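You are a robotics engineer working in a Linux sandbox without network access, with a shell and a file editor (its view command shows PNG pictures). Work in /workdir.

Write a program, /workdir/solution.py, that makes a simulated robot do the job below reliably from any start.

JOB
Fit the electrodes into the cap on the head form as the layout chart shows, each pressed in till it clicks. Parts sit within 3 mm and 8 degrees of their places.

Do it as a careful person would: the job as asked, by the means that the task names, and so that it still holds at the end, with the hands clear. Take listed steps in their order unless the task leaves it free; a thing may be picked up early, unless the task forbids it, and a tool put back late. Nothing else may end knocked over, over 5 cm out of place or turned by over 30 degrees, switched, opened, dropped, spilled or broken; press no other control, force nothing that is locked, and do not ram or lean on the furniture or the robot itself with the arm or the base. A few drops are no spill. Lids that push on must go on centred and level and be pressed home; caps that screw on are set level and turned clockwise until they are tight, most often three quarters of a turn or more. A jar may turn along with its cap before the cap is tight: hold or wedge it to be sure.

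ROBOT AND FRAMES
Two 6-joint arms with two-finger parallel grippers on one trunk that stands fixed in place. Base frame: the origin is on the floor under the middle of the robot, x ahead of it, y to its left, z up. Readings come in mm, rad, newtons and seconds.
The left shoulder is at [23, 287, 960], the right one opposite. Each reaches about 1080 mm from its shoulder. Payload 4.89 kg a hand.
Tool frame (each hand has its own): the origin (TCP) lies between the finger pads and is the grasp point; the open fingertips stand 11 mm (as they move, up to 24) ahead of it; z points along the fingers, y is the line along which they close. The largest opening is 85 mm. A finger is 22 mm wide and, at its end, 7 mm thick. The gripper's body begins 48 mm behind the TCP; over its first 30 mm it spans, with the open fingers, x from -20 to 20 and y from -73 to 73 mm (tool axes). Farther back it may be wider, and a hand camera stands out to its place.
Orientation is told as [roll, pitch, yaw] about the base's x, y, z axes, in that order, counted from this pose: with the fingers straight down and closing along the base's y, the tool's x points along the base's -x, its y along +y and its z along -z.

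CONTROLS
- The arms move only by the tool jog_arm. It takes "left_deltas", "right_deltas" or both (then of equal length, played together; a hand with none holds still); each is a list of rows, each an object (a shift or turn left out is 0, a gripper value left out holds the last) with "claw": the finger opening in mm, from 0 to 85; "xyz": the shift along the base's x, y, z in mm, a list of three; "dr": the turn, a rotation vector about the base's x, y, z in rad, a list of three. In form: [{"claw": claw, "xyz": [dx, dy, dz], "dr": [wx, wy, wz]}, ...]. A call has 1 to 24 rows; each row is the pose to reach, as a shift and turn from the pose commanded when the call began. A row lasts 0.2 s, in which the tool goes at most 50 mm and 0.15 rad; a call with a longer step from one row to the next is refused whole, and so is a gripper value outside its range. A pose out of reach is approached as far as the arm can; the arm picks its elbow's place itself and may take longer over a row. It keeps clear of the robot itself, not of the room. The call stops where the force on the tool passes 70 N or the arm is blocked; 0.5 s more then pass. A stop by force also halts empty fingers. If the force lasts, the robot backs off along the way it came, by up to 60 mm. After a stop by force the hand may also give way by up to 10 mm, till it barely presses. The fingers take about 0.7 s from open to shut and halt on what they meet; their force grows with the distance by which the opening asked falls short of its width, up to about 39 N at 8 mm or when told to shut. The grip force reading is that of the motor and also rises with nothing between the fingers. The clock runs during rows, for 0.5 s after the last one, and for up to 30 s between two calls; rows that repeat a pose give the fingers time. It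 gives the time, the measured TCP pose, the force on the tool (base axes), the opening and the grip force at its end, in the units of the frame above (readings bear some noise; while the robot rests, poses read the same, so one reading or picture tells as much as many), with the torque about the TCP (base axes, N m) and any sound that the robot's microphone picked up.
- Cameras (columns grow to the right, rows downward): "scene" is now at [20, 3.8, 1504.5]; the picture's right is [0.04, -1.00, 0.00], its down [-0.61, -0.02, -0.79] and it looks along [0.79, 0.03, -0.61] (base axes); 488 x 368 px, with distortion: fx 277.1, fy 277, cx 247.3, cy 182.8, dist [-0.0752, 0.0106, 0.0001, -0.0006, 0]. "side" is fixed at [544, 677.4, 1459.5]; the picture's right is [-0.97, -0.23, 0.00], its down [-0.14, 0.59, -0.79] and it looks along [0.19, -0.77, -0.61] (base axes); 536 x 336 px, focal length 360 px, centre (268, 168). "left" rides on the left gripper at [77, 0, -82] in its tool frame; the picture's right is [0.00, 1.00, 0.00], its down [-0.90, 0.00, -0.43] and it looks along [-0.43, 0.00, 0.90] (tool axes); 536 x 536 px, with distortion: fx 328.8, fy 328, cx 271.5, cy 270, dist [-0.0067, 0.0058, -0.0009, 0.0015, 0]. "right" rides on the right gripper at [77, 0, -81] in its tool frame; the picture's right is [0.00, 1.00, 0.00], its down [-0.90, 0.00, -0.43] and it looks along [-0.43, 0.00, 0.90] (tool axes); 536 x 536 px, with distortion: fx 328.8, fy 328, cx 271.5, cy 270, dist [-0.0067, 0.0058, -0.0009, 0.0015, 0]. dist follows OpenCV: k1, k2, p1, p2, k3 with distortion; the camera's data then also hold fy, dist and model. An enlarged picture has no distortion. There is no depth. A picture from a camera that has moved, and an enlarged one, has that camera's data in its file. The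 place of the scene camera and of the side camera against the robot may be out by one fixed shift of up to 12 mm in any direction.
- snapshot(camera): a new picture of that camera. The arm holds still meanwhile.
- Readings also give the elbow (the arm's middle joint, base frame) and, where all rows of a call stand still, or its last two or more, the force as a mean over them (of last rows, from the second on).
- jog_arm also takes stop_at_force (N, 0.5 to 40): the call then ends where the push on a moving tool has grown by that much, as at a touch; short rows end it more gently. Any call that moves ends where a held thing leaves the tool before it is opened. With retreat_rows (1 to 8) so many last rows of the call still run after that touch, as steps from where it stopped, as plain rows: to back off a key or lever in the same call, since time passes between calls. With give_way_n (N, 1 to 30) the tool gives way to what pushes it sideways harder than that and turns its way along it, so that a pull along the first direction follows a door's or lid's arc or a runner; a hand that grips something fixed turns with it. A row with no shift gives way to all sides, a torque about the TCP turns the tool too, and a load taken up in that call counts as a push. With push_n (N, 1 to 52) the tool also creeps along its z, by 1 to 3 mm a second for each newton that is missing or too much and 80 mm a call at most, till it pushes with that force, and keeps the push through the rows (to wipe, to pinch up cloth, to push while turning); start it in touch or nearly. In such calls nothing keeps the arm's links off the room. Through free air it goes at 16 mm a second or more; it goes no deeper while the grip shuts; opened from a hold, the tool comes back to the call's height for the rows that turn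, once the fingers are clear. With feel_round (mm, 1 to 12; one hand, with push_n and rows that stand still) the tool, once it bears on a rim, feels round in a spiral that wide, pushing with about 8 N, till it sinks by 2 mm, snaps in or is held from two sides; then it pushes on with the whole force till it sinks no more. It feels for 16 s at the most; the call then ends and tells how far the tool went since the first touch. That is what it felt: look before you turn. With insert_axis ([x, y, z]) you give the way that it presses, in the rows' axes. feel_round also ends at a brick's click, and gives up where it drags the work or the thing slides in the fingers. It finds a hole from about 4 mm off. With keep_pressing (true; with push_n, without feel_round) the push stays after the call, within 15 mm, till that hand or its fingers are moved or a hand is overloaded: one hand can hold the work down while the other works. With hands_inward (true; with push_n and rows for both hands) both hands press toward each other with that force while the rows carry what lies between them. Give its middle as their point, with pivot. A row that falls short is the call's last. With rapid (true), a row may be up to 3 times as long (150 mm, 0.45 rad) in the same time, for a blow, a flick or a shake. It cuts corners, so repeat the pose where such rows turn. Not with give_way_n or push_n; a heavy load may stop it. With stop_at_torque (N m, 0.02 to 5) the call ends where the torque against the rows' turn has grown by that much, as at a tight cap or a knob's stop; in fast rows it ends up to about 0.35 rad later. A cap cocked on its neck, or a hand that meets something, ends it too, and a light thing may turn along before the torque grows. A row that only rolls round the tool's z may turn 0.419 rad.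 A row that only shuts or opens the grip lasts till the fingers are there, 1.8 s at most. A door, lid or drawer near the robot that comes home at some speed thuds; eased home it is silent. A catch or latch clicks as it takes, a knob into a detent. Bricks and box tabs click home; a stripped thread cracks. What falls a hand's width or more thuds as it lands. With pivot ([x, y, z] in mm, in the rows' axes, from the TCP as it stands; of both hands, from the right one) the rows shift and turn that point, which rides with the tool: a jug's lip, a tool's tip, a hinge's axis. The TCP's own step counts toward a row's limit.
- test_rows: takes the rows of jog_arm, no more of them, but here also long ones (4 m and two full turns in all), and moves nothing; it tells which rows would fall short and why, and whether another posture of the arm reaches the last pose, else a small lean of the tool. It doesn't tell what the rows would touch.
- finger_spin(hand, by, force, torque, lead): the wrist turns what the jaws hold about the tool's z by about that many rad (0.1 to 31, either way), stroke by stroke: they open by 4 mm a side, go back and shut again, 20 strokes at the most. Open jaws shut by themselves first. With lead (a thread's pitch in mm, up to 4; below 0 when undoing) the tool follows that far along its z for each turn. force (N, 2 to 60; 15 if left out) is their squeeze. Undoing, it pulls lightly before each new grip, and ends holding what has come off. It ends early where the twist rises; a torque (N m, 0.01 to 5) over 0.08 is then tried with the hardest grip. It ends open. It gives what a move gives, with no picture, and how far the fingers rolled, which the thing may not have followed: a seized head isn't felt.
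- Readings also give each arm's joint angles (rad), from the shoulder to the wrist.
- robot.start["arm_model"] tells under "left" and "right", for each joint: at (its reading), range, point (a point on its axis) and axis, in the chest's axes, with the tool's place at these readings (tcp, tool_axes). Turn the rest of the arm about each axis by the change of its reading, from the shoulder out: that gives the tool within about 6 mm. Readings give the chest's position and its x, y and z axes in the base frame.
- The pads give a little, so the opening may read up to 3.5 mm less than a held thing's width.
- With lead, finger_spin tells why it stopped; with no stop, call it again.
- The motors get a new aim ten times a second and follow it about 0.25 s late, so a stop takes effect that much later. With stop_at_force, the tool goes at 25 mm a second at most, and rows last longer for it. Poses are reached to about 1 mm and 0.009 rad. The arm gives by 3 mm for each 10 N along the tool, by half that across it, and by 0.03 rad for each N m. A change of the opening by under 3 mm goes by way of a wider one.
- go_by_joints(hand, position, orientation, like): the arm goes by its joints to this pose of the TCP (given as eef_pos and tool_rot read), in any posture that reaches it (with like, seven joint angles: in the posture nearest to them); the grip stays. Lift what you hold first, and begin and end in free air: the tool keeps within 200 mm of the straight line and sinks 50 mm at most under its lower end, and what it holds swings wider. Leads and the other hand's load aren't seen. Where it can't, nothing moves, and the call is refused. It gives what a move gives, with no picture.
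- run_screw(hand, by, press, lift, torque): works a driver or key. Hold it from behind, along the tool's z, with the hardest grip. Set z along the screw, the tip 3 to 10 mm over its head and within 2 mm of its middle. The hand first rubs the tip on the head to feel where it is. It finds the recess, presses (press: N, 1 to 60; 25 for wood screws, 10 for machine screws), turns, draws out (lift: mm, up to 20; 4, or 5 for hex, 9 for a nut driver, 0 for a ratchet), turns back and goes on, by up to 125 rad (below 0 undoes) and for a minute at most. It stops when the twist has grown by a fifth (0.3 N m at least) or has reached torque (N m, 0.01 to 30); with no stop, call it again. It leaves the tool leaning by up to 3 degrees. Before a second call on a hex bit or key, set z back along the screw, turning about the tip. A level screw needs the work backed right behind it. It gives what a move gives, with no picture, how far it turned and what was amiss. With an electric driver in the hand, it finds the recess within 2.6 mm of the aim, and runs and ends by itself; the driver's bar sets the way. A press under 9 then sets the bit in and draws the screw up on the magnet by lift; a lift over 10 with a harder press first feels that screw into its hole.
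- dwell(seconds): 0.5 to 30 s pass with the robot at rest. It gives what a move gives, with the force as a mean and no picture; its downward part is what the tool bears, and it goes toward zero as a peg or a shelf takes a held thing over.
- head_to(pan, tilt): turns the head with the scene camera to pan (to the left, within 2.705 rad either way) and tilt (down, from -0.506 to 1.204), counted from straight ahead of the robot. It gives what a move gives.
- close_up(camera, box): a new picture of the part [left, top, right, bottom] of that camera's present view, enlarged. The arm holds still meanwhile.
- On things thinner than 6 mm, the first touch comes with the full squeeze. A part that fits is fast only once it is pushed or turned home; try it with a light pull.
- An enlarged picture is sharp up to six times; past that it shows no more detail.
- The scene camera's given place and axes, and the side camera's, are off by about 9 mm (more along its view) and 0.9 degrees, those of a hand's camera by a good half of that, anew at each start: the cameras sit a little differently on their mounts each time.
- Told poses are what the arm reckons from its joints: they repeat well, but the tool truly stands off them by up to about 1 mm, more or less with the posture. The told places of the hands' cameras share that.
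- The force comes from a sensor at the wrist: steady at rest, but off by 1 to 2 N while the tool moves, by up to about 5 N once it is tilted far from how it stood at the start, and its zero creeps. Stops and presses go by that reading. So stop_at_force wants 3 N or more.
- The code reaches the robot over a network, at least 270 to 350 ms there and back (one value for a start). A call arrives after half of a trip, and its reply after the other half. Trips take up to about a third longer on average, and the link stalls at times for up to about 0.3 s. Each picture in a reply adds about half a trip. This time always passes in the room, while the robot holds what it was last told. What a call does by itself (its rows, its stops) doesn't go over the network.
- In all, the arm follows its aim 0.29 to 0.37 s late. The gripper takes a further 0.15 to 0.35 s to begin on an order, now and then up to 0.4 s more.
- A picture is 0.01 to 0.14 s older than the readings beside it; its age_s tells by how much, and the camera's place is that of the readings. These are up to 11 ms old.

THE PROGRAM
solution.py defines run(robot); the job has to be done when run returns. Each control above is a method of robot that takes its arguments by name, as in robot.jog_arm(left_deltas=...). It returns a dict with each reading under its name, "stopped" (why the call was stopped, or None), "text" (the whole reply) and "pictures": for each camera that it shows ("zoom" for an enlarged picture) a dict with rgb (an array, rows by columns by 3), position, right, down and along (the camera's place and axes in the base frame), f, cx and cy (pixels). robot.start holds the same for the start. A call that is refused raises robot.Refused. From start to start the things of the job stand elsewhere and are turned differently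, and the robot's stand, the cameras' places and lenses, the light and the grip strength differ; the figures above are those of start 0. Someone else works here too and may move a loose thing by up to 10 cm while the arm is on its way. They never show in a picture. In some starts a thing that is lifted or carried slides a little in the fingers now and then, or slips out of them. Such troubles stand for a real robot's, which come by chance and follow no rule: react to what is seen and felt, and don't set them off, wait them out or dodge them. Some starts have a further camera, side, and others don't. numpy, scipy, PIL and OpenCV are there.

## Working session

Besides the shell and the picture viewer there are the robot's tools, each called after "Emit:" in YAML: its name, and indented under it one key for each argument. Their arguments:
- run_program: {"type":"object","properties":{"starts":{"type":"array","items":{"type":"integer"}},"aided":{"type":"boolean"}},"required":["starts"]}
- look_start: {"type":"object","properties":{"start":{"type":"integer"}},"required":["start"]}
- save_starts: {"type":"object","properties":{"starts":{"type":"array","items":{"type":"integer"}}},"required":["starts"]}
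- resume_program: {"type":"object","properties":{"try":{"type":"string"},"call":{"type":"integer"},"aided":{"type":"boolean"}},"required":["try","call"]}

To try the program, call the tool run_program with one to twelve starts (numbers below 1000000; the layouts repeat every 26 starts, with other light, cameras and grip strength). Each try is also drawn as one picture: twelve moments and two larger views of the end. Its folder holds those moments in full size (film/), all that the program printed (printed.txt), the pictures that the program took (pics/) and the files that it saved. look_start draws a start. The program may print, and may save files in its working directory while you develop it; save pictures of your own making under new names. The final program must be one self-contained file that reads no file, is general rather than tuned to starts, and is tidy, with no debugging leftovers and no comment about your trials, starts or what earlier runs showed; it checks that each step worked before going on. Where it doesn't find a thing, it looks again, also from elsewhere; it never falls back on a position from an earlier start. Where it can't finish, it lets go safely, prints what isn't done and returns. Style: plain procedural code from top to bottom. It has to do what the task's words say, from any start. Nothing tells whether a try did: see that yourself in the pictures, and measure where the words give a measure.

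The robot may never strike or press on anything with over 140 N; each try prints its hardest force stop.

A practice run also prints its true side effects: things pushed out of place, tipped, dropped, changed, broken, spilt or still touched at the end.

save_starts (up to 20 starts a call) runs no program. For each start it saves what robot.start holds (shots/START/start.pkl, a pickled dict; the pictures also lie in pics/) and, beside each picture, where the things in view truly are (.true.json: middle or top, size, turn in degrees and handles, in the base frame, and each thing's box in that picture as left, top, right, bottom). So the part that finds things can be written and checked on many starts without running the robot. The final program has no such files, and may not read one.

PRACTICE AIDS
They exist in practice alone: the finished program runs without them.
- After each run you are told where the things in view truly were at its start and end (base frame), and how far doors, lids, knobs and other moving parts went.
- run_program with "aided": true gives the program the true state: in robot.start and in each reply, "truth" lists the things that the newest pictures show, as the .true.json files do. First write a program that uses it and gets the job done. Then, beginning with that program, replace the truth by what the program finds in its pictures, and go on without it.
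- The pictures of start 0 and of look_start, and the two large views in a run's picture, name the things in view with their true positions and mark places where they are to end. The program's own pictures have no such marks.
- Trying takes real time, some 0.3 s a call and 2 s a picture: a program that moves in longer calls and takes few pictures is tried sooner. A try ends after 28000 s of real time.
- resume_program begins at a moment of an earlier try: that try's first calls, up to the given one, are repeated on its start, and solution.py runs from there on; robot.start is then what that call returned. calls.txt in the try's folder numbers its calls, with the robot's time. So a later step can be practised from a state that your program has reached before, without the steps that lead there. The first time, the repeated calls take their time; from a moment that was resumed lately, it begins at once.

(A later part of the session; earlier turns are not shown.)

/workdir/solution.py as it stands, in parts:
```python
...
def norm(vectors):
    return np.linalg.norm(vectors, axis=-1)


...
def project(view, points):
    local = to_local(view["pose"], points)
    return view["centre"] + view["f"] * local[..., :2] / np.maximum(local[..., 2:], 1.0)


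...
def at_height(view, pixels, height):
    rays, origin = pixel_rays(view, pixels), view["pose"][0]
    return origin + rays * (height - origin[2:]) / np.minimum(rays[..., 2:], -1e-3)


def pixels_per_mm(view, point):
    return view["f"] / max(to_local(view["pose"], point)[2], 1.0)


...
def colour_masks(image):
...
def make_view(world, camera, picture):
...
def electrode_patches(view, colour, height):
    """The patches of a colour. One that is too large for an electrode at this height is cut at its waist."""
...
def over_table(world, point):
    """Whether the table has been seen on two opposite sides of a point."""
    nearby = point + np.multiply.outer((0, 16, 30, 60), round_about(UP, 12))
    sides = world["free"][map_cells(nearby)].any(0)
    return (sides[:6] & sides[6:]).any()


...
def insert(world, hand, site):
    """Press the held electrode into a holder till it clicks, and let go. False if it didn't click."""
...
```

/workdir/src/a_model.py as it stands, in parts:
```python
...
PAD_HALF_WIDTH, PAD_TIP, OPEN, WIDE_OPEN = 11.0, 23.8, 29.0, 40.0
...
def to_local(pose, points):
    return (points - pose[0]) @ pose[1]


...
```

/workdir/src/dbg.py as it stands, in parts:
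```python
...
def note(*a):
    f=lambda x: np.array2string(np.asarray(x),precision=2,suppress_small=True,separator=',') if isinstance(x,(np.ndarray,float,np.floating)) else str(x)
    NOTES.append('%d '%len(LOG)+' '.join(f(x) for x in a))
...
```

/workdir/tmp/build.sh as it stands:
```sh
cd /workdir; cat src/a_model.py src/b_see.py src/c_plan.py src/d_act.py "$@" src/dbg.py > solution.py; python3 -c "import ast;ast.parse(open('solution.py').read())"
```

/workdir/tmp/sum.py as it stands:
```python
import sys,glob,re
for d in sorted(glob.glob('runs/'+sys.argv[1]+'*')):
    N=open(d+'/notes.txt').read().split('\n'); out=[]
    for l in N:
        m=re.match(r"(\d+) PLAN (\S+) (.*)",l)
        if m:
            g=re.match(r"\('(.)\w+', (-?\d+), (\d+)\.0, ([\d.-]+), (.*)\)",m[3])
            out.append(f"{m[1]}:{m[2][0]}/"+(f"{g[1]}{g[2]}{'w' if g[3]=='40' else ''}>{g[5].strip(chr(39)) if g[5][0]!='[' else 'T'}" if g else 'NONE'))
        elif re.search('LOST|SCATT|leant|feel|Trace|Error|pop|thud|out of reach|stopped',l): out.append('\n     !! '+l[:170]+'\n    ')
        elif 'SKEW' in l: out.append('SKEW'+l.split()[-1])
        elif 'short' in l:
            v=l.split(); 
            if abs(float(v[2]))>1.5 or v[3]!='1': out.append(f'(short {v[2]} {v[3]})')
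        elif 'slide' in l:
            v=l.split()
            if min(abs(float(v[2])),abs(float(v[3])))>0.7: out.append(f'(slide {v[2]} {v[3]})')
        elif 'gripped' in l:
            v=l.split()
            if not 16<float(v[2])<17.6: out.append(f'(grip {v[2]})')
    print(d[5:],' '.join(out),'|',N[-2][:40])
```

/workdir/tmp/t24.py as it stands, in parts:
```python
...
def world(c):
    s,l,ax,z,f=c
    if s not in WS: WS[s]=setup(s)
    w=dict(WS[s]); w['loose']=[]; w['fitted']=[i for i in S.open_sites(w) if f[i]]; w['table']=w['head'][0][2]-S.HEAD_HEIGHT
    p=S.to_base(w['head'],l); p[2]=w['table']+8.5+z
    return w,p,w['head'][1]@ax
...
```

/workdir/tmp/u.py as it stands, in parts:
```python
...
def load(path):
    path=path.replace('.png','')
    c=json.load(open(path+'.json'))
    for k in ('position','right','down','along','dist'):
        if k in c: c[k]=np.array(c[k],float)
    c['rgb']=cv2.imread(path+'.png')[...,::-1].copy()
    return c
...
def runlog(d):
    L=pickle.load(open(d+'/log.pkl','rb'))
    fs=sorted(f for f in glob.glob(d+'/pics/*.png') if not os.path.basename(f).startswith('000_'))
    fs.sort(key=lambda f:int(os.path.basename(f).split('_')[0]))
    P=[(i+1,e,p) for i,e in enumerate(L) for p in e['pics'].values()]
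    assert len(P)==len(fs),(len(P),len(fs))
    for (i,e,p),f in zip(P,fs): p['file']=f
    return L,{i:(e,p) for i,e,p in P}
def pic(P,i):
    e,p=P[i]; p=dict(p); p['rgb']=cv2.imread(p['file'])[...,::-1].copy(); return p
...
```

```bash
cd /workdir && cat tmp/o1.txt tmp/o2.txt
```

```text
0  12 | 182s cpu64 [ 10. 376.  77.   0.]
1  11 | 144s cpu58 [  2. 398.  66.   0.]
2  11 | 151s cpu71 [ 10. 387.  78.   0.]
3  11 | 164s cpu71 [  0. 376.  77.   0.]
4  11 | 137s cpu78 [  5. 371.  81.   1.]
5  11 | 173s cpu56 [  3. 376.  80.   0.]
6  13 | 185s cpu75 [  0. 369.  78.   1.]
7  11 | 152s cpu85 [  9. 370.  69.   0.]
8  11 | 126s cpu69 [  8. 394.  86.   0.]
9  11 | 169s cpu69 [  0. 365. 106.   1.]
10  13 | 210s cpu72 [  1. 369.  84.   1.]
11  11 | 150s cpu66 [  4. 356.  83.   1.]
12  12 | 173s cpu65 [  8. 354.  78.   0.]
13  17 | 194s cpu95 [  1. 386.  96.   1.]
14  11 | 146s cpu63 [  6. 343.  66.   0.]
15  11 | 191s cpu52 [  1. 386.  65.   0.]
16  11 | 166s cpu55 [  4. 376.  96.   1.]
17 NOPLAN[  88. -212.] 14 | 157s cpu52 [  0. 390.  89.   1.]
18  11 | 157s cpu57 [  0. 367.  97.   1.]
19  11 | 156s cpu68 [  0. 316.  69.   0.]
20  11 | 156s cpu77 [  4. 328.  75.   1.]
21  12 | 208s cpu66 [  2. 369. 126.   1.]
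22  11 | 146s cpu82 [  8. 357.  77.   0.]
23  11 | 167s cpu77 [  4. 334.  89.   1.]
24  11 | 180s cpu57 [  0. 315.  60.   0.]
25  11 | 158s cpu60 [  8. 313.  72.   0.]
```

```bash
cd /workdir && cat > tmp/drop.py <<'E'


_follow = follow
STATE = {"drops": 0, "rng": None}
def follow(world, hand, poses, opening=None, **options):
    if STATE["rng"] is None:
        STATE["rng"] = np.random.default_rng(int(abs(world["robot"].start["left_eef_pos"][0]) * 10) + 1)
    rng = STATE["rng"]
    if world["held"][hand] and len(poses) > 9 and not options and STATE["drops"] < 5 and rng.random() < 0.45:
        k = int(rng.integers(2, min(len(poses) - 2, 18)))
        if _follow(world, hand, poses[:k]):
            STATE["drops"] += 1
            note("DROP", world["held"][hand]["colour"], to_local(world["head"], world["pose"][hand][0]) + [0, 0, 210])
            _follow(world, hand, poses[k:k + 1] * 3, OPEN)
        return False
    return _follow(world, hand, poses, opening, **options)
E
sed -i "s/LOST|SCATT/DROP|SCATT/; s/|thud|/|/" tmp/sum.py; sh tmp/build.sh tmp/drop.py
```

```text
(no output)
```

Emit:
run_program:
  starts: [1,3,4,8,12,24]
  aided: true

```text
start 1: the program ran to its end; ended at 1762 s after 751 calls; force stops 0; side effects: cap electrode cp3 on the floor; picture: runs/025_start1/film.png
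truly, at the start (base frame, mm): cap electrode middle [846.0, 214.0, 734.0], turned -129.0 degrees; cap electrode middle [882.0, 13.0, 734.0], turned 179.0 degrees; cap electrode middle [732.0, 275.0, 734.0], turned 67.0 degrees; cap electrode middle [659.0, -115.0, 734.0], turned 84.0 degrees; cap electrode middle [703.0, 51.0, 734.0], turned -27.0 degrees; cap electrode middle [844.0, 45.0, 734.0], turned 36.0 degrees; cap electrode middle [758.0, -210.0, 734.0], turned -41.0 degrees; cap electrode middle [784.0, 38.0, 734.0], turned 11.0 degrees; cap electrode middle [587.0, 76.0, 734.0], turned 90.0 degrees; cap electrode middle [631.0, -64.0, 734.0], turned 84.0 degrees; cap electrode middle [844.0, 134.0, 734.0], turned -79.0 degrees
truly, at the end (base frame, mm): cap electrode middle [700.0, -80.0, 935.0], turned -124.0 degrees; cap electrode middle [735.0, -80.0, 951.0], turned -130.0 degrees; cap electrode middle [775.0, -80.0, 957.0], turned 17.0 degrees; cap electrode middle [775.0, -149.0, 928.0], turned -167.0 degrees; cap electrode middle [1097.0, -143.0, 729.0], turned -84.0 degrees; cap electrode middle [810.0, -147.0, 923.0], turned 91.0 degrees; cap electrode middle [439.0, -484.0, 9.0], turned -73.0 degrees; cap electrode middle [775.0, -43.0, 949.0], turned 153.0 degrees; cap electrode middle [775.0, -11.0, 928.0], turned 118.0 degrees; cap electrode middle [740.0, -13.0, 923.0], turned -74.0 degrees; cap electrode middle [810.0, -13.0, 923.0], turned -68.0 degrees
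truly, parts that move: white mailer right inner wall turns from 90 (shut) to 0 (open) degrees: 0 at the start, 0 to 0 on the way, 0 at the end; white mailer right wall top turns from 90 (shut) to 0 (open) degrees: 0 at the start, 0 to 0 on the way, 0 at the end; white mailer right back ear turns from 90 (shut) to 0 (open) degrees: 0 at the start, 0 to 0 on the way, 0 at the end; white mailer right lid wing turns from 90 (shut) to 0 (open) degrees: 0 at the start, 0 to 0 on the way, 0 at the end; electrode box catch turns from 0 (shut) to 90 (open) degrees: 0 at the start, 0 to 2.5 on the way, 2.5 at the end; white mailer right outer wall turns from 90 (shut) to 0 (open) degrees: -0 at the start, -0 to -0 on the way, -0 at the end; electrode box lid turns from 0 (shut) to 105 (open) degrees: -0 at the start, -0 to -0 on the way, -0 at the end; white mailer right front ear turns from 90 (shut) to 0 (open) degrees: -0 at the start, -0 to -0 on the way, -0 at the end
Not done: no red electrode is in C1.
Not done: no red electrode is in FC3.

start 3: the program ran to its end; ended at 2506 s after 1042 calls; force stops 0; side effects: none; picture: runs/025_start3/film.png
truly, at the start (base frame, mm): cap electrode middle [591.0, -72.0, 734.0], turned 2.0 degrees; cap electrode middle [920.0, -243.0, 734.0], turned -98.0 degrees; cap electrode middle [577.0, -182.0, 734.0], turned -110.0 degrees; cap electrode middle [783.0, 50.0, 734.0], turned -121.0 degrees; cap electrode middle [684.0, -159.0, 734.0], turned -77.0 degrees; cap electrode middle [626.0, -140.0, 734.0], turned 164.0 degrees; cap electrode middle [642.0, -59.0, 734.0], turned -8.0 degrees; cap electrode middle [693.0, 217.0, 734.0], turned -17.0 degrees; cap electrode middle [627.0, -192.0, 734.0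], turned -103.0 degrees; cap electrode middle [603.0, 14.0, 734.0], turned -118.0 degrees; cap electrode middle [839.0, 69.0, 734.0], turned -17.0 degrees
truly, at the end (base frame, mm): cap electrode middle [700.0, -80.0, 935.0], turned -31.0 degrees; cap electrode middle [735.0, -80.0, 951.0], turned 160.0 degrees; cap electrode middle [775.0, -80.0, 957.0], turned -79.0 degrees; cap electrode middle [95.0, 128.0, 54.0], turned 31.0 degrees; cap electrode middle [775.0, -117.0, 949.0], turned 179.0 degrees; cap electrode middle [810.0, -147.0, 923.0], turned 44.0 degrees; cap electrode middle [775.0, -149.0, 928.0], turned -7.0 degrees; cap electrode middle [775.0, -43.0, 949.0], turned -6.0 degrees; cap electrode middle [810.0, -13.0, 923.0], turned -52.0 degrees; cap electrode middle [740.0, -13.0, 923.0], turned -133.0 degrees; cap electrode middle [775.0, -11.0, 928.0], turned -20.0 degrees
truly, parts that move: white mailer right inner wall turns from 90 (shut) to 0 (open) degrees: 0 at the start, 0 to 0 on the way, 0 at the end; white mailer right wall top turns from 90 (shut) to 0 (open) degrees: 0 at the start, 0 to 0 on the way, 0 at the end; white mailer right back ear turns from 90 (shut) to 0 (open) degrees: 0 at the start, 0 to 0 on the way, 0 at the end; white mailer right outer wall turns from 90 (shut) to 0 (open) degrees: -0 at the start, -0 to -0 on the way, -0 at the end; electrode box catch turns from 0 (shut) to 90 (open) degrees: 0 at the start, 0 to 0 on the way, 0 at the end; white mailer right front ear turns from 90 (shut) to 0 (open) degrees: -0 at the start, -0 to -0 on the way, -0 at the end; electrode box lid turns from 0 (shut) to 105 (open) degrees: -0 at the start, -0 to -0 on the way, -0 at the end; white mailer right lid wing turns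 from 90 (shut) to 0 (open) degrees: 0 at the start, 0 to 0 on the way, 0 at the end
Not done: no red electrode is in FC3.

start 4: the program ran to its end; ended at 2143 s after 863 calls; force stops 0; side effects: cap electrode cp3 on the floor; picture: runs/025_start4/film.png
truly, at the start (base frame, mm): cap electrode middle [735.0, 240.0, 734.0], turned 69.0 degrees; cap electrode middle [395.0, 29.0, 734.0], turned -27.0 degrees; cap electrode middle [586.0, -145.0, 734.0], turned 76.0 degrees; cap electrode middle [470.0, -22.0, 734.0], turned -3.0 degrees; cap electrode middle [594.0, 71.0, 734.0], turned -29.0 degrees; cap electrode middle [543.0, -68.0, 734.0], turned -90.0 degrees; cap electrode middle [616.0, 115.0, 734.0], turned 107.0 degrees; cap electrode middle [538.0, 27.0, 734.0], turned 121.0 degrees; cap electrode middle [502.0, 51.0, 734.0], turned -141.0 degrees; cap electrode middle [606.0, 233.0, 734.0], turned 55.0 degrees; cap electrode middle [817.0, 189.0, 734.0], turned -39.0 degrees
truly, at the end (base frame, mm): cap electrode middle [580.0, 14.0, 935.0], turned 8.0 degrees; cap electrode middle [605.0, -11.0, 951.0], turned -166.0 degrees; cap electrode middle [898.0, -428.0, 722.0], turned -179.0 degrees; cap electrode middle [606.0, -65.0, 949.0], turned -29.0 degrees; cap electrode middle [610.0, -112.0, 923.0], turned 147.0 degrees; cap electrode middle [606.0, 413.0, 9.0], turned 8.0 degrees; cap electrode middle [655.0, 33.0, 923.0], turned 146.0 degrees; cap electrode middle [705.0, -17.0, 923.0], turned -100.0 degrees; cap electrode middle [681.0, 9.0, 928.0], turned 61.0 degrees; cap electrode middle [659.0, -13.0, 949.0], turned 11.0 degrees
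truly, parts that move: white mailer right inner wall turns from 90 (shut) to 0 (open) degrees: 0 at the start, 0 to 0 on the way, 0 at the end; electrode box catch turns from 0 (shut) to 90 (open) degrees: 0 at the start, 0 to 0 on the way, 0 at the end; white mailer right front ear turns from 90 (shut) to 0 (open) degrees: -0 at the start, -0 to -0 on the way, -0 at the end; white mailer right outer wall turns from 90 (shut) to 0 (open) degrees: -0 at the start, -0 to -0 on the way, -0 at the end; white mailer right back ear turns from 90 (shut) to 0 (open) degrees: 0 at the start, 0 to 0 on the way, 0 at the end; white mailer right wall top turns from 90 (shut) to 0 (open) degrees: 0 at the start, 0 to 0 on the way, 0 at the end; white mailer right lid wing turns from 90 (shut) to 0 (open) degrees: 0 at the start, 0 to 0 on the way, 0 at the end; electrode box lid turns from 0 (shut) to 105 (open) degrees: -0 at the start, -0 to -0 on the way, -0 at the end
Not done: no green electrode is in Cz.
Not done: no red electrode is in C3.
Not done: no red electrode is in FC3.

start 8: the program ran to its end; ended at 2243 s after 962 calls; force stops 0; side effects: cap electrode fc3 on the floor; picture: runs/025_start8/film.png
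truly, at the start (base frame, mm): cap electrode middle [647.0, 193.0, 734.0], turned 178.0 degrees; cap electrode middle [620.0, 308.0, 734.0], turned 109.0 degrees; cap electrode middle [825.0, 411.0, 734.0], turned -31.0 degrees; cap electrode middle [572.0, 258.0, 734.0], turned -17.0 degrees; cap electrode middle [659.0, 19.0, 734.0], turned 46.0 degrees; cap electrode middle [850.0, 182.0, 734.0], turned -170.0 degrees; cap electrode middle [714.0, 162.0, 734.0], turned -71.0 degrees; cap electrode middle [535.0, 513.0, 734.0], turned -126.0 degrees; cap electrode middle [522.0, 446.0, 734.0], turned 179.0 degrees; cap electrode middle [766.0, 381.0, 734.0], turned -98.0 degrees; cap electrode middle [630.0, 385.0, 734.0], turned -180.0 degrees
truly, at the end (base frame, mm): cap electrode middle [650.0, 270.0, 935.0], turned -27.0 degrees; cap electrode middle [685.0, 270.0, 951.0], turned 127.0 degrees; cap electrode middle [725.0, 270.0, 957.0], turned -111.0 degrees; cap electrode middle [723.0, 44.0, 9.0], turned -24.0 degrees; cap electrode middle [725.0, 233.0, 949.0], turned -61.0 degrees; cap electrode middle [725.0, 201.0, 928.0], turned -166.0 degrees; cap electrode middle [760.0, 203.0, 923.0], turned -154.0 degrees; cap electrode middle [760.0, 337.0, 923.0], turned -151.0 degrees; cap electrode middle [690.0, 337.0, 923.0], turned 130.0 degrees; cap electrode middle [725.0, 339.0, 928.0], turned 132.0 degrees; cap electrode middle [725.0, 307.0, 949.0], turned -79.0 degrees
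truly, parts that move: white mailer right inner wall turns from 90 (shut) to 0 (open) degrees: 0 at the start, 0 to 0 on the way, 0 at the end; white mailer right wall top turns from 90 (shut) to 0 (open) degrees: 0 at the start, 0 to 0 on the way, 0 at the end; electrode box catch turns from 0 (shut) to 90 (open) degrees: 0 at the start, 0 to 0 on the way, 0 at the end; electrode box lid turns from 0 (shut) to 105 (open) degrees: -0 at the start, -0 to -0 on the way, -0 at the end; white mailer right outer wall turns from 90 (shut) to 0 (open) degrees: -0 at the start, -0 to -0 on the way, -0 at the end; white mailer right back ear turns from 90 (shut) to 0 (open) degrees: 0 at the start, 0 to 0 on the way, 0 at the end; white mailer right lid wing turns from 90 (shut) to 0 (open) degrees: 0 at the start, 0 to 0 on the way, 0 at the end; white mailer right front ear turns from 90 (shut) to 0 (open) degrees: -0 at the start, -0 to -0 on the way, -0 at the end
Not done: no red electrode is in FC3.

start 12: the program ran to its end; ended at 2308 s after 959 calls; force stops 0; side effects: cap electrode cp4 on the floor; picture: runs/025_start12/film.png
truly, at the start (base frame, mm): cap electrode middle [843.0, 120.0, 734.0], turned -49.0 degrees; cap electrode middle [628.0, -276.0, 734.0], turned 41.0 degrees; cap electrode middle [678.0, 113.0, 734.0], turned -83.0 degrees; cap electrode middle [507.0, -33.0, 734.0], turned -11.0 degrees; cap electrode middle [598.0, 30.0, 734.0], turned -91.0 degrees; cap electrode middle [582.0, -312.0, 734.0], turned 162.0 degrees; cap electrode middle [665.0, -258.0, 734.0], turned -42.0 degrees; cap electrode middle [880.0, -54.0, 734.0], turned 39.0 degrees; cap electrode middle [900.0, 130.0, 734.0], turned -24.0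 degrees; cap electrode middle [727.0, 142.0, 728.0], turned 43.0 degrees; cap electrode middle [567.0, 2.0, 734.0], turned -59.0 degrees
truly, at the end (base frame, mm): cap electrode middle [651.0, -57.0, 935.0], turned -56.0 degrees; cap electrode middle [675.0, -82.0, 951.0], turned 37.0 degrees; cap electrode middle [704.0, -110.0, 957.0], turned -63.0 degrees; cap electrode middle [631.0, -132.0, 923.0], turned 138.0 degrees; cap electrode middle [677.0, -136.0, 949.0], turned -58.0 degrees; cap electrode middle [655.0, -158.0, 928.0], turned 163.0 degrees; cap electrode middle [681.0, -182.0, 923.0], turned -59.0 degrees; cap electrode middle [752.0, -61.0, 928.0], turned -31.0 degrees; cap electrode middle [776.0, -87.0, 923.0], turned 37.0 degrees; cap electrode middle [730.0, -83.0, 949.0], turned -9.0 degrees; cap electrode middle [493.0, -93.0, 14.0], turned -113.0 degrees
truly, parts that move: electrode box catch turns from 0 (shut) to 90 (open) degrees: 0 at the start, 0 to 0 on the way, 0 at the end; white mailer right inner wall turns from 90 (shut) to 0 (open) degrees: 0 at the start, 0 to 0 on the way, 0 at the end; white mailer right wall top turns from 90 (shut) to 0 (open) degrees: 0 at the start, 0 to 0 on the way, 0 at the end; white mailer right outer wall turns from 90 (shut) to 0 (open) degrees: -0 at the start, -0 to -0 on the way, -0 at the end; white mailer right front ear turns from 90 (shut) to 0 (open) degrees: -0 at the start, -0 to -0 on the way, -0 at the end; white mailer right back ear turns from 90 (shut) to 0 (open) degrees: 0 at the start, 0 to 0 on the way, 0 at the end; white mailer right lid wing turns from 90 (shut) to 0 (open) degrees: 0 at the start, 0 to 0 on the way, 0 at the end; electrode box lid turns from 0 (shut)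 to 105 (open) degrees: -0 at the start, -0 to -0 on the way, -0 at the end
Not done: no blue electrode is in FC4.

start 24: the program ran to its end; ended at 2075 s after 865 calls; force stops 0; side effects: cap electrode cz on the floor; cap electrode fc4 on the floor; picture: runs/025_start24/film.png
truly, at the start (base frame, mm): cap electrode middle [876.0, 100.0, 734.0], turned -163.0 degrees; cap electrode middle [646.0, 117.0, 734.0], turned 72.0 degrees; cap electrode middle [737.0, 76.0, 734.0], turned -100.0 degrees; cap electrode middle [612.0, -116.0, 734.0], turned -174.0 degrees; cap electrode middle [671.0, 58.0, 734.0], turned -5.0 degrees; cap electrode middle [671.0, -42.0, 734.0], turned -121.0 degrees; cap electrode middle [928.0, -218.0, 734.0], turned 12.0 degrees; cap electrode middle [699.0, 10.0, 734.0], turned -134.0 degrees; cap electrode middle [895.0, 175.0, 734.0], turned 47.0 degrees; cap electrode middle [621.0, -11.0, 734.0], turned 123.0 degrees; cap electrode middle [795.0, -142.0, 734.0], turned 16.0 degrees
truly, at the end (base frame, mm): cap electrode middle [750.0, -30.0, 935.0], turned -99.0 degrees; cap electrode middle [785.0, -30.0, 951.0], turned 42.0 degrees; cap electrode middle [522.0, 269.0, 9.0], turned 53.0 degrees; cap electrode middle [825.0, -67.0, 949.0], turned -136.0 degrees; cap electrode middle [790.0, -97.0, 923.0], turned 10.0 degrees; cap electrode middle [825.0, -99.0, 928.0], turned 180.0 degrees; cap electrode middle [860.0, -97.0, 923.0], turned -15.0 degrees; cap electrode middle [233.0, 633.0, 9.0], turned 32.0 degrees; cap electrode middle [860.0, 37.0, 923.0], turned 95.0 degrees; cap electrode middle [825.0, 39.0, 928.0], turned 133.0 degrees
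truly, parts that move: white mailer right inner wall turns from 90 (shut) to 0 (open) degrees: 0 at the start, 0 to 0 on the way, 0 at the end; white mailer right wall top turns from 90 (shut) to 0 (open) degrees: 0 at the start, 0 to 0 on the way, 0 at the end; white mailer right back ear turns from 90 (shut) to 0 (open) degrees: 0 at the start, 0 to 0 on the way, 0 at the end; white mailer right outer wall turns from 90 (shut) to 0 (open) degrees: -0 at the start, -0 to -0 on the way, -0 at the end; white mailer right lid wing turns from 90 (shut) to 0 (open) degrees: 0 at the start, 0 to 0 on the way, 0 at the end; electrode box catch turns from 0 (shut) to 90 (open) degrees: 0 at the start, 0 to 0 on the way, 0 at the end; electrode box lid turns from 0 (shut) to 105 (open) degrees: -0 at the start, -0 to -0 on the way, -0 at the end; stapler arm turns from 0 (shut) to 9 (open) degrees: -0 at the start, -0 to -0 on the way, -0 at the end
Not done: no green electrode is in Cz.
Not done: no blue electrode is in FC4.
```

```bash
cd /workdir; cat > tmp/t22.py <<'E'
import sys; sys.path.insert(0,'tmp'); sys.path.insert(0,'.')
from u import *
import solution as S, re
np.set_printoptions(precision=0,suppress=True,linewidth=200)
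for d in sorted(glob.glob('runs/'+sys.argv[1]+'*')):
    L=pickle.load(open(d+'/log.pkl','rb')); W=pickle.load(open(d+'/world.pkl','rb'))
    for l in open(d+'/notes.txt'):
        if ' DROP ' in l or ' LOST' in l and '-l' in sys.argv:
            i=int(l.split()[0]); print(d[9:],l.strip(),L[i].get('heard'),end=' -> ')
            known=[np.array(t['middle'] if 'middle' in t else t['centre']) for e in L[:i] for t in e.get('truth',[]) if 'electrode' in t['name'] and 'box' not in t['name']] if 0 else None
            def els(e): return [np.array(t.get('middle',t.get('centre')),float) for t in e.get('truth') or [] if str(t.get('name','')).startswith('cap electrode')]
            known=np.array([p for e in L[:i] for p in els(e)])
            new=None
            for e in L[i+1:]:
                c=[p for p in els(e) if np.linalg.norm(known-p,axis=1).min()>4]
                if c: new=c[0]; break
                if e['call']=='jog_arm' and any(r.get('claw')==0 for k in('left_deltas','right_deltas') for r in e['args'].get(k,[])): break
            print(None if new is None else S.to_local(W['head'],new)+[0,0,232])
E
python3 tmp/t22.py 025; python3 tmp/sum.py 025 | grep -v "^ *$" | grep -v "DROP\|LOST" | cut -c1-260
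```

```text
start1 92 DROP red [-122.14, -66.31, 153.45] thud -> [-129. -213.    9.]
start1 112 DROP red [ -10.44,-140.75,  94.16] None -> [ -29. -108.   14.]
start1 132 DROP red [-213.11,  -3.02,  38.01] None -> [-202.  -17.   14.]
start1 222 DROP red [-49.99,-72.93,259.75] thud, thud -> [-355. -342. -711.]
start1 301 DROP red [ 41.62,-98.78,272.01] thud -> [321. -64.   9.]
start12 73 DROP blue [-152.24, -31.22, 164.94] thud -> [-164.  -45.    9.]
start12 126 DROP blue [-160.24,-103.72, 146.94] thud, thud -> [-160. -136. -706.]
start12 210 DROP blue [ 56.33,186.05,118.38] thud -> [121. 174.   9.]
start12 328 DROP blue [-83.67,255.77, 97.2 ] thud -> [-186.  248.    9.]
start12 487 DROP red [ -95.77,-105.13, 155.97] thud -> [-96. -87.  14.]
start24 132 DROP blue [-90.55, 70.38,275.75] thud -> [-121.   79.   10.]
start24 224 DROP blue [-24.99, 15.52,296.91] thud -> [-191.   70.   10.]
start24 318 DROP green [-152.51, 161.14,  92.85] None -> [-174.  208.   10.]
start24 419 DROP green [-157.47, 260.44,  64.77] None -> [-202.  289.   15.]
start24 512 DROP green [-197.83, 265.92,  46.08] thud -> [-306.  298. -710.]
start3 102 DROP blue [-134.27,  90.17, 123.28] thud -> [ -98. -131.    8.]
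start3 144 DROP red [-69.76,-67.34,259.32] thud -> [-170.  -96.    9.]
start3 165 DROP red [-103.4 ,  72.13, 184.25] thud -> [-679.  209. -666.]
start3 375 DROP yellow [ 79.29,-95.21,226.25] thud -> [  44. -222.    8.]
start3 530 DROP red [-108.72, -53.9 , 232.19] thud -> [-97. -23.  14.]
start4 164 DROP green [ -3.87,-97.62,285.83] None -> [ 23. -21. 223.]
start4 259 DROP red [  44.92,-122.48, 242.85] thud -> [462. -86.   2.]
start4 362 DROP red [-51.64, 32.53,330.91] thud, thud -> [-339.  301. -711.]
start4 520 DROP yellow [-180.27, -99.07, 135.13] thud -> [-101.  -78.   14.]
start4 621 DROP yellow [-143.23,-116.5 ,  56.38] None -> [-158.  -97.    9.]
start8 76 DROP red [-43.93,-64.5 ,260.61] thud -> [ -24. -217. -711.]
start8 163 DROP blue [-16.59,141.96,192.  ] thud -> [-117.  337.    9.]
start8 285 DROP red [ -37.32,-202.49, 104.19] None -> [ -14. -201.   23.]
start8 478 DROP red [-163.81,-130.36, 172.19] thud -> [-154. -142.    9.]
start8 570 DROP blue [-153.28, 156.5 , 107.63] thud -> [-39.  83.   8.]
025_start1 61:b/l0>CP4 (slide -1.14 -1.44) 85:r/r-30>CP3 
     103:r/r-15>CP3 
     122:r/l-120>T 
     143:r/r-120>T 169:r/r-90>T 191:r/l60>T 214:r/r0>CP3 
     292:r/r-15>CP3 
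     367:r/NONE 371:r/l63>CP3 (slide -0.89 -1.06) 401:r/NONE 406:b/l0>C4 431:g/l-15>Cz (slide -1.03 -1.1) 457:b/l-15>C2 (grip 0.) 468:b/l-15>C2 493:y/l-15>FCz 518:o/l0>Fz 543:r/r28w>T (grip 28.3) 566:b/l60>T 587:b/l0>FC4 614:r/l60>T 639:r/r0>C3 (slide -0.72 0.
025_start12 65:b/r-45>CP4 
     83:b/l60>T (grip 0.) 93:b/l-45>CP4 117:b/r60>T 
     202:b/l-15>C4 
     313:b/NONE 319:b/l60>T 
     415:b/l60>T 434:b/l-15>C4 456:g/l0>Cz 479:r/r0>CP3 
     510:N/NONE 527:N/NONE 551:r/r0>CP3 (slide 1.05 1.09) 632:r/l0>C1 657:y/r0>FCz 680:r/r0>C3 703:o/l0>Fz (slide 0.72 0.71) 730:r/r-120>T 756:r/l60>T 781:b/l60>T 801:b/l-15>C2 824:r/l0>FC3 867:N/NONE | 959 real 3179.54 cpu 267.6
025_start24 54:b/l-15>CP4 (slide -1.04 -1.66) (short -1.73 1) 76:r/r-15>CP3 100:b/l0>C4 125:b/l-30>C2 
     216:b/r-30>C2 
     304:b/l60>T 311:g/l60>T 
     409:g/l60>T 
     504:g/l-120>T 
     591:r/r0>C1 615:r/l60>T 639:r/r-15>C3 662:y/r0>FCz (slide -1.38 -1.15) 689:o/l-15>Fz (slide -1.63 -2.01) 715:b/l60>T 735:b/l0>C2 (slide -1.2 -1.49) 763:r/r0>FC3 (slide -2.28 6.1) (short 3.3 1) | 865 real 2506.53 cpu 205.96
025_start3 70:r/r0>CP3 95:b/l0>CP4 
     112:b/l0>CP4 137:r/r-30>C3 
     153:r/NONE 157:r/l-45>C3 
     280:r/NONE 283:g/r0>Cz 309:b/r-15>C2 337:b/l0>C4 (slide 0.85 0.97) 363:b/NONE 368:y/r0>FCz 
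     471:y/NONE 474:o/r0>Fz (slide 1.29 4.12) 499:r/l60>T 522:r/r0>C3 
     573:r/l-120>T 652:r/NONE 658:b/r-15w>T (grip 29.7) 679:b/l60>T 702:b/l0>FC4 727:y/r0w>T (grip 26.4) 746:y/l60>T 766:y/l0>FCz (slide 0.84 0.88) 792:r/r90>T 813:r/r60>T 836:r/r0>C3 (slide 0.89 1.33) 860:r/r0w>T (grip 29.7) 882:r/l90>T 909:r/l60>T 934:r/r0>C
025_start4 65:b/l-30>CP4 85:b/l0>C4 107:b/l0>C2 131:b/r55>FC4 (slide 1.3 2.28) 156:g/r-30>Cz 
     252:r/l-15>CP3 
     354:r/l-15>CP3 
     !! 452    >> jog_arm None None ["right hand out of reach, approached as far as the arm can: row 2 (row 2: the arm would meet the robot's body; short by 3.0 mm and 0.0 rad)"]
     !! 453    >> jog_arm None None ["right hand out of reach, approached as far as the arm can: row 1 (row 1: the arm would meet the robot's body; short by 8.0 mm and 0.07 rad)"
     459:r/r-30>CP3 (slide 2.69 2.35) 487:r/l-30>C1 (slide -5.01 -1.03) 512:y/l0>FCz 
     614:y/r-120>T 
     716:y/l60>T 736:y/l0>FCz 758:o/l0>Fz | 863 real 2909.94 cpu 202.15
025_start8 69:r/l-15>CP3 
     155:b/l0>CP4 
     255:b/l60>T 277:r/l-15>CP3 
     376:b/l0>CP4 (slide 0.97 0.86) 400:r/l-30>CP3 425:r/l15>C3 (slide -0.88 -0.97) 450:r/l60>T 471:r/l0>C1 
     562:b/l0>C4 
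     652:r/l60>T 676:r/l0>C1 698:g/l0>Cz 721:b/l0>C2 746:b/l-30>C4 772:b/NONE 775:y/l-30>FCz 797:o/l-30>Fz (slide -0.86 -1.21) 823:b/l-28w>T (grip 24.4) 842:b/l60>T 862:b/l0>FC4 | 962 real 2735.72 cpu 234.69
```

```bash
cd /workdir && p(){ echo "== $1"; awk -v a=$2 -v b=$3 '$1>=a && $1<=b' runs/025_start$1/notes.txt | grep -v "press\|search" | cut -c1-175; }; p 1 452 468; p 12 78 93; p 12 505 551; p 24 298 311; cat tmp/show.py
```

```text
== 1
457 standing 0.06 [632.05,-63.59,738.1 ] 1.
457 PLAN blue ('left', -15, 29.0, 0.8, 'C2')
460 before [-0.11,-0.17, 0.31, 0.06]
463 gripped 0. [ 2.4, 1.1,-1.9] [-0.6 , 1.25, 0.01]
468 standing 0.11 [784.58, 38.45,738.1 ] 1.
468 PLAN blue ('left', -15, 29.0, 1.0, 'C2')
== 12
81 standing 0.83 [722.2 ,144.83,738.28] 1.
83 anyhow 0.15 [722.71,144.48,  8.87] [-0.68, 0.73,-0.03] [0.93, 0.54]
83 PLAN blue ('left', 60, 29.0, 4.0, [664.0, 49.0, 738.0])
85 before [-0.31,-0.2 , 0.23,-0.15]
88 gripped 0. [-2.6,-1.2, 1.1] [ 0.44,-1.06, 0.34]
93 standing 0.07 [899.09,130.03,738.28] 1.
93 PLAN blue ('left', -45, 29.0, 1.6, 'CP4')
== 12
510 PLAN None None
527 PLAN None None
551 standing 0.06 [ 664.33,-258.22, 738.57] 1.
551 PLAN red ('right', 0, 29.0, 0.5, 'CP3')
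== 24
302 standing 0.85 [601.06, 66.17,737.52] 1.
304 anyhow 0.14 [601.53, 66.32,  9.82] [-1.  , 0.01,-0.03] [0.92, 0.75]
304 PLAN blue ('left', 60, 29.0, 3.2, [640.0, 190.0, 738.0])
306 before [ 0.35,-0.73,-0.3 , 0.33]
309 standing 0.82 [701.3 , 46.96,737.52] 1.
311 anyhow 0.19 [702.75, 46.65,  9.15] [-0.77,-0.64,-0.07] [0.85, 0.53]
311 PLAN green ('left', 60, 29.0, 3.7, [640.0, 190.0, 738.0])
import sys; sys.path.insert(0,'tmp'); sys.path.insert(0,'.')
from u import *
import solution as S
ims=[]
for a in sys.argv[1:]:
    if '_' in a: L,P=runlog(glob.glob('runs/'+a)[0]); name=a.split('start')[-1]; continue
    m=a.endswith('m'); i=int(a.rstrip('m')); i=min(k for k in P if k>=i)
    w=pickle.loads(P[i][0]['world']); c=P[i][0]['args']['camera']
    if P[i][0]['call']=='snapshot': w=pickle.loads(L[min(i,len(L)-1)]['world'])
    v=S.make_view(w,c,pic(P,i)); v['masks']=S.colour_masks(v['image']); im=u8(v)
    if m:
        for k,col in zip(S.COLOURS,((255,255,255),(0,255,255),(255,0,255),(255,0,0),(255,255,0))):
            cs,_=cv2.findContours(np.uint8(v['masks'][k]),cv2.RETR_LIST,cv2.CHAIN_APPROX_NONE); im=np.ascontiguousarray(im); cv2.drawContours(im,cs,-1,col,1)
    ims.append(lab(cv2.resize(im,(480,480),interpolation=cv2.INTER_AREA),f'{name} {i}'))
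save('a',mont(ims,min(4,len(ims))))
```

```bash
cd /workdir && cat > tmp/t23.py <<'E'
import sys; sys.path.insert(0,'tmp'); sys.path.insert(0,'.')
from u import *
import solution as S
np.set_printoptions(precision=0,suppress=True,linewidth=200)
d=sys.argv[1]; L=pickle.load(open('runs/'+d+'/log.pkl','rb')); a,b=int(sys.argv[2]),int(sys.argv[3]); near=np.array(eval(sys.argv[4]),float)
for i in range(a,b+1):
    e=L[i-1]; T=[np.array(t.get('middle',t.get('centre'))) for t in e.get('truth') or [] if str(t.get('name','')).startswith('cap electrode')]
    w=pickle.loads(e['world'])
    if e['call']!='jog_arm': print(i,e['call'],[t for t in T if S.norm(t[:2]-near)<130],'| loose',[(o['colour'][0],o['centre']) for o in w['loose'] if S.norm(o['centre'][:2]-near)<60])
E
python3 tmp/t23.py 025_start1 456 468 632,-63 | sed 's/array//g'; echo; python3 tmp/t23.py 025_start12 80 92 722,144| sed 's/array//g'; echo;  python3 tmp/t23.py 025_start24 301 309 601,66| sed 's/array//g'; python3 tmp/show.py 025_start1 460 466 025_start12 85 505 509 526 025_start24 306 307
```

```text
456 snapshot [([631., -64., 734.])] | loose [('b', ([632., -62., 737.]))]
457 close_up [([631., -64., 734.])] | loose [('b', ([632., -63., 737.]))]
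460 close_up [([631., -64., 734.])] | loose [('b', ([632., -64., 738.]))]
467 snapshot [([ 610., -164.,  729.])] | loose [('b', ([633., -65., 738.]))]
468 close_up [([ 610., -164.,  729.])] | loose [('b', ([633., -65., 738.]))]

80 snapshot [([843., 120., 734.]), ([678., 113., 734.]), ([727., 142., 728.])] | loose [('g', ([677., 115., 738.])), ('b', ([719., 137., 738.]))]
81 close_up [([843., 120., 734.]), ([678., 113., 734.]), ([727., 142., 728.])] | loose [('g', ([675., 112., 738.])), ('b', ([722., 145., 737.]))]
83 close_up [([843., 120., 734.]), ([678., 113., 734.]), ([727., 142., 728.])] | loose [('g', ([675., 112., 738.])), ('b', ([722., 145., 737.]))]
85 close_up [([843., 120., 734.]), ([678., 113., 734.]), ([727., 142., 728.])] | loose [('g', ([675., 112., 738.])), ('b', ([723., 145., 729.]))]
92 snapshot [([843., 120., 734.]), ([678., 113., 734.]), ([827., 147., 729.])] | loose [('g', ([680., 119., 738.])), ('b', ([722., 145., 729.]))]

301 snapshot [([646., 117., 734.]), ([706.,  49., 729.]), ([636.,  40., 729.]), ([671., -42., 734.]), ([606.,  66., 729.])] | loose [('r', ([629.,  32., 737.])), ('b', ([599.,  59., 737.]))]
302 close_up [([646., 117., 734.]), ([706.,  49., 729.]), ([636.,  40., 729.]), ([671., -42., 734.]), ([606.,  66., 729.])] | loose [('r', ([631.,  40., 737.])), ('b', ([601.,  66., 737.]))]
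304 close_up [([646., 117., 734.]), ([706.,  49., 729.]), ([636.,  40., 729.]), ([671., -42., 734.]), ([606.,  66., 729.])] | loose [('r', ([631.,  40., 737.])), ('b', ([601.,  66., 737.]))]
306 close_up [([646., 117., 734.]), ([706.,  49., 729.]), ([636.,  40., 729.]), ([671., -42., 734.]), ([606.,  66., 729.])] | loose [('r', ([631.,  40., 737.])), ('b', ([601.,  67., 728.]))]
308 snapshot [([646., 117., 734.]), ([706.,  49., 729.]), ([636.,  40., 729.]), ([671., -42., 734.]), ([606.,  66., 729.])] | loose [('r', ([621.,  42., 737.])), ('b', ([602.,  66., 728.]))]
309 close_up [([646., 117., 734.]), ([706.,  49., 729.]), ([636.,  40., 729.]), ([671., -42., 734.]), ([606.,  66., 729.])] | loose [('r', ([634.,  39., 737.])), ('b', ([600.,  66., 728.]))]
```

View /workdir/tmp/a.png

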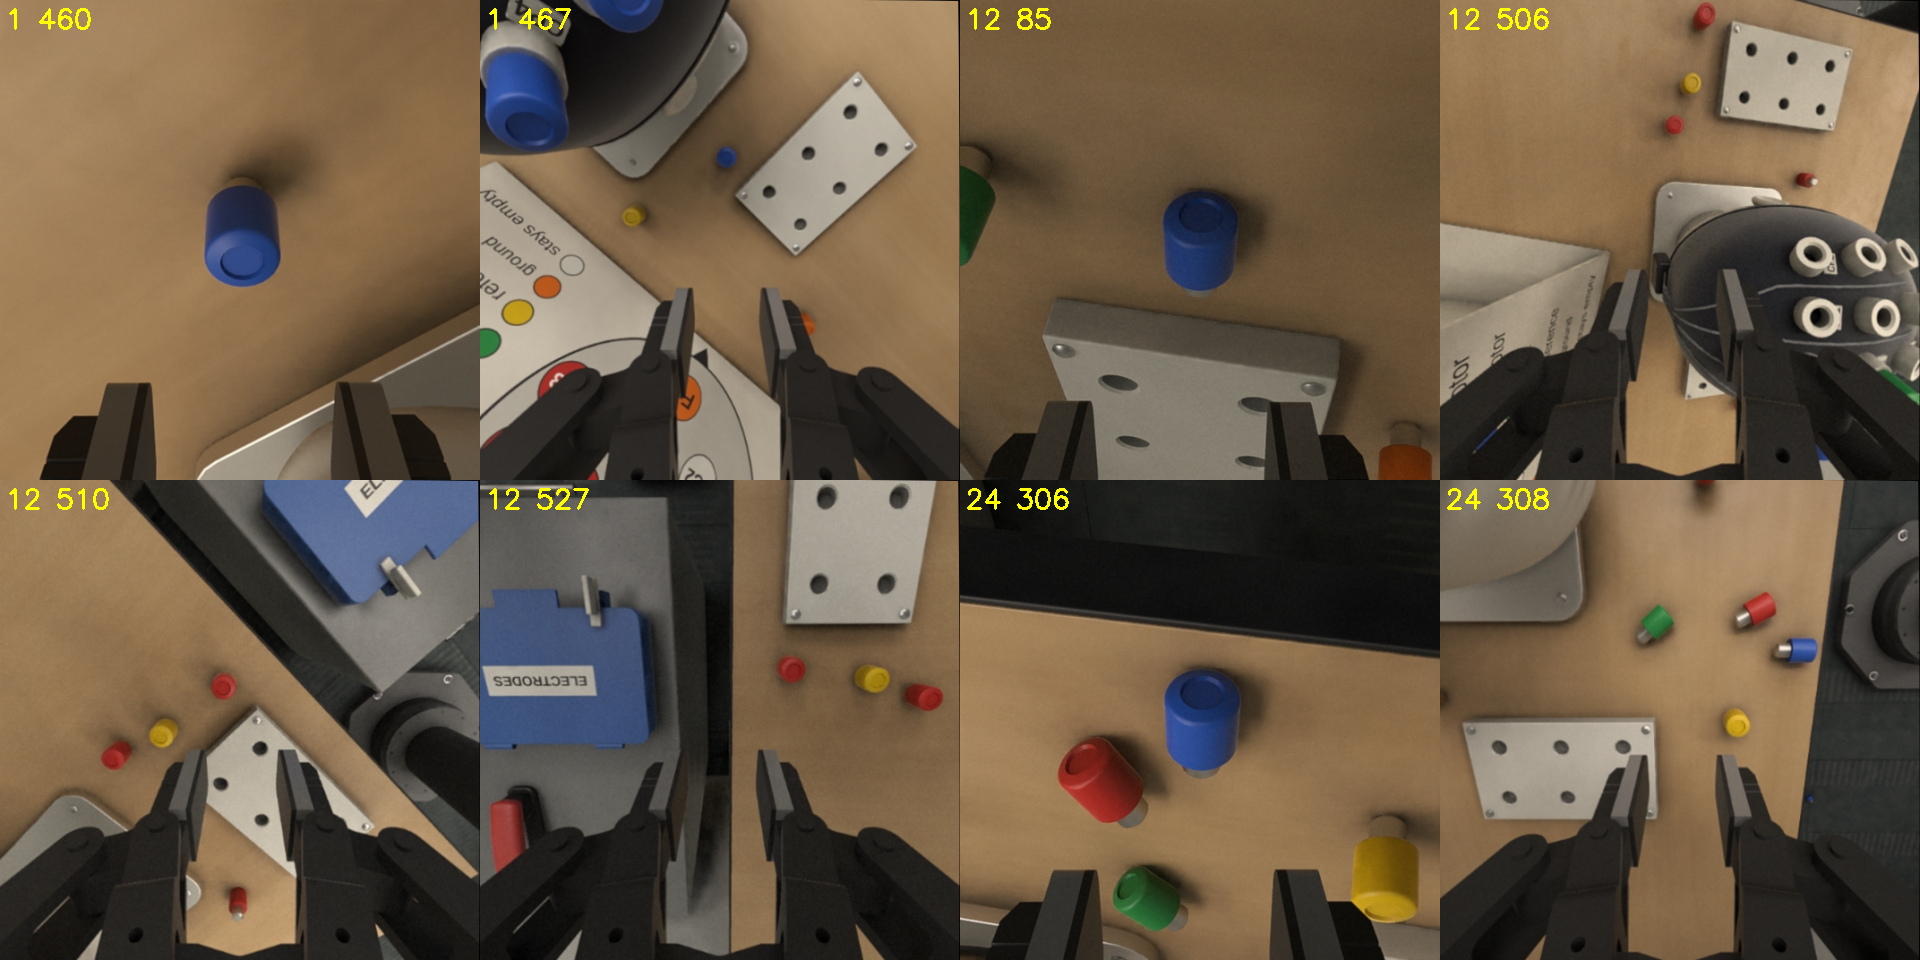

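```bash
cd /workdir && cat > tmp/t24.py <<'E'
import sys; sys.path.insert(0,'tmp'); sys.path.insert(0,'.')
from u import *
import solution as S
np.set_printoptions(precision=2,suppress=True,linewidth=200)
L,P=runlog('runs/025_start12'); W=pickle.load(open('runs/025_start12/world.pkl','rb'))
for i in (506,510,527):
    w=pickle.loads(L[i]['world']); c=P[i][0]['args']['camera']; w0=pickle.loads(L[i-1]['world'])
    print(i,c,'before',[(o['colour'][0],o['centre'].round()) for o in w0['loose'] if o['centre'][1]<-200],'\n after',[(o['colour'][0],o['centre'].round()) for o in w['loose'] if o['centre'][1]<-200])
    v=S.make_view(w,c,pic(P,i)); v['masks']=S.colour_masks(v['image']); v['grey']=v['image'].mean(2)
    _,M,A=S.electrode_patches(v,'red',w['table']+17)
    for m,a in zip(M,A):
        ce=S.at_height(v,m,w['table']+17); print('  ',ce,a/S.pixels_per_mm(v,ce)**2,S.over_table(W,ce))
    p=S.project(v,np.array([582,-312,747.])).round().astype(int); print(cv2.cvtColor(v['image'],cv2.COLOR_RGB2HSV)[p[1],p[0]-6:p[0]+7:3].T)
E
python3 tmp/t24.py | sed 's/array//g'
```

```text
506 right before [('r', ([ 584., -309.,  738.])), ('y', ([ 627., -276.,  738.])), ('r', ([ 664., -259.,  738.]))] 
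 after [('r', ([ 580., -312.,  738.])), ('r', ([ 663., -258.,  738.])), ('y', ([ 627., -276.,  738.]))]
   [ 579.85 -312.39  737.57] 311.40769245634743 True
   [ 663.   -257.69  737.57] 242.97072920511337 True
   [ 576.47 -110.73  737.57] 165.56165476380042 True
[[3.94 3.24 3.03 4.23 3.6 ]
 [0.67 0.61 0.63 0.63 0.71]
 [0.63 0.66 0.64 0.63 0.52]]
510 right before [('r', ([ 580., -313.,  738.])), ('r', ([ 662., -259.,  738.])), ('y', ([ 627., -277.,  738.])), ('b', ([ 569., -355.,  738.]))] 
 after [('r', ([ 582., -311.,  738.])), ('r', ([ 666., -257.,  738.])), ('y', ([ 628., -276.,  738.]))]
   [ 582.34 -311.04  737.57] 248.10803868968145 True
   [ 665.55 -257.14  737.57] 316.9138675264251 True
   [ 571.84 -114.05  737.57] 241.00580039543698 True
[[3.05 3.68 3.56 3.34 2.85]
 [0.77 0.76 0.77 0.79 0.76]
 [0.6  0.59 0.61 0.59 0.56]]
527 right before [('r', ([ 585., -312.,  738.])), ('y', ([ 627., -276.,  738.])), ('r', ([ 665., -260.,  738.])), ('b', ([ 527., -324.,  738.]))] 
 after [('r', ([ 583., -312.,  738.])), ('r', ([ 666., -257.,  738.])), ('y', ([ 628., -276.,  738.]))]
   [ 582.81 -311.59  737.57] 265.7953936657297 True
   [ 665.51 -257.27  737.57] 363.9035636670962 True
   [ 515.87 -569.03  737.57] 1413.072312966992 False
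[[2.61 3.6  3.39 3.74 3.54]
 [0.77 0.79 0.8  0.76 0.81]
 [0.51 0.52 0.53 0.53 0.49]]
```

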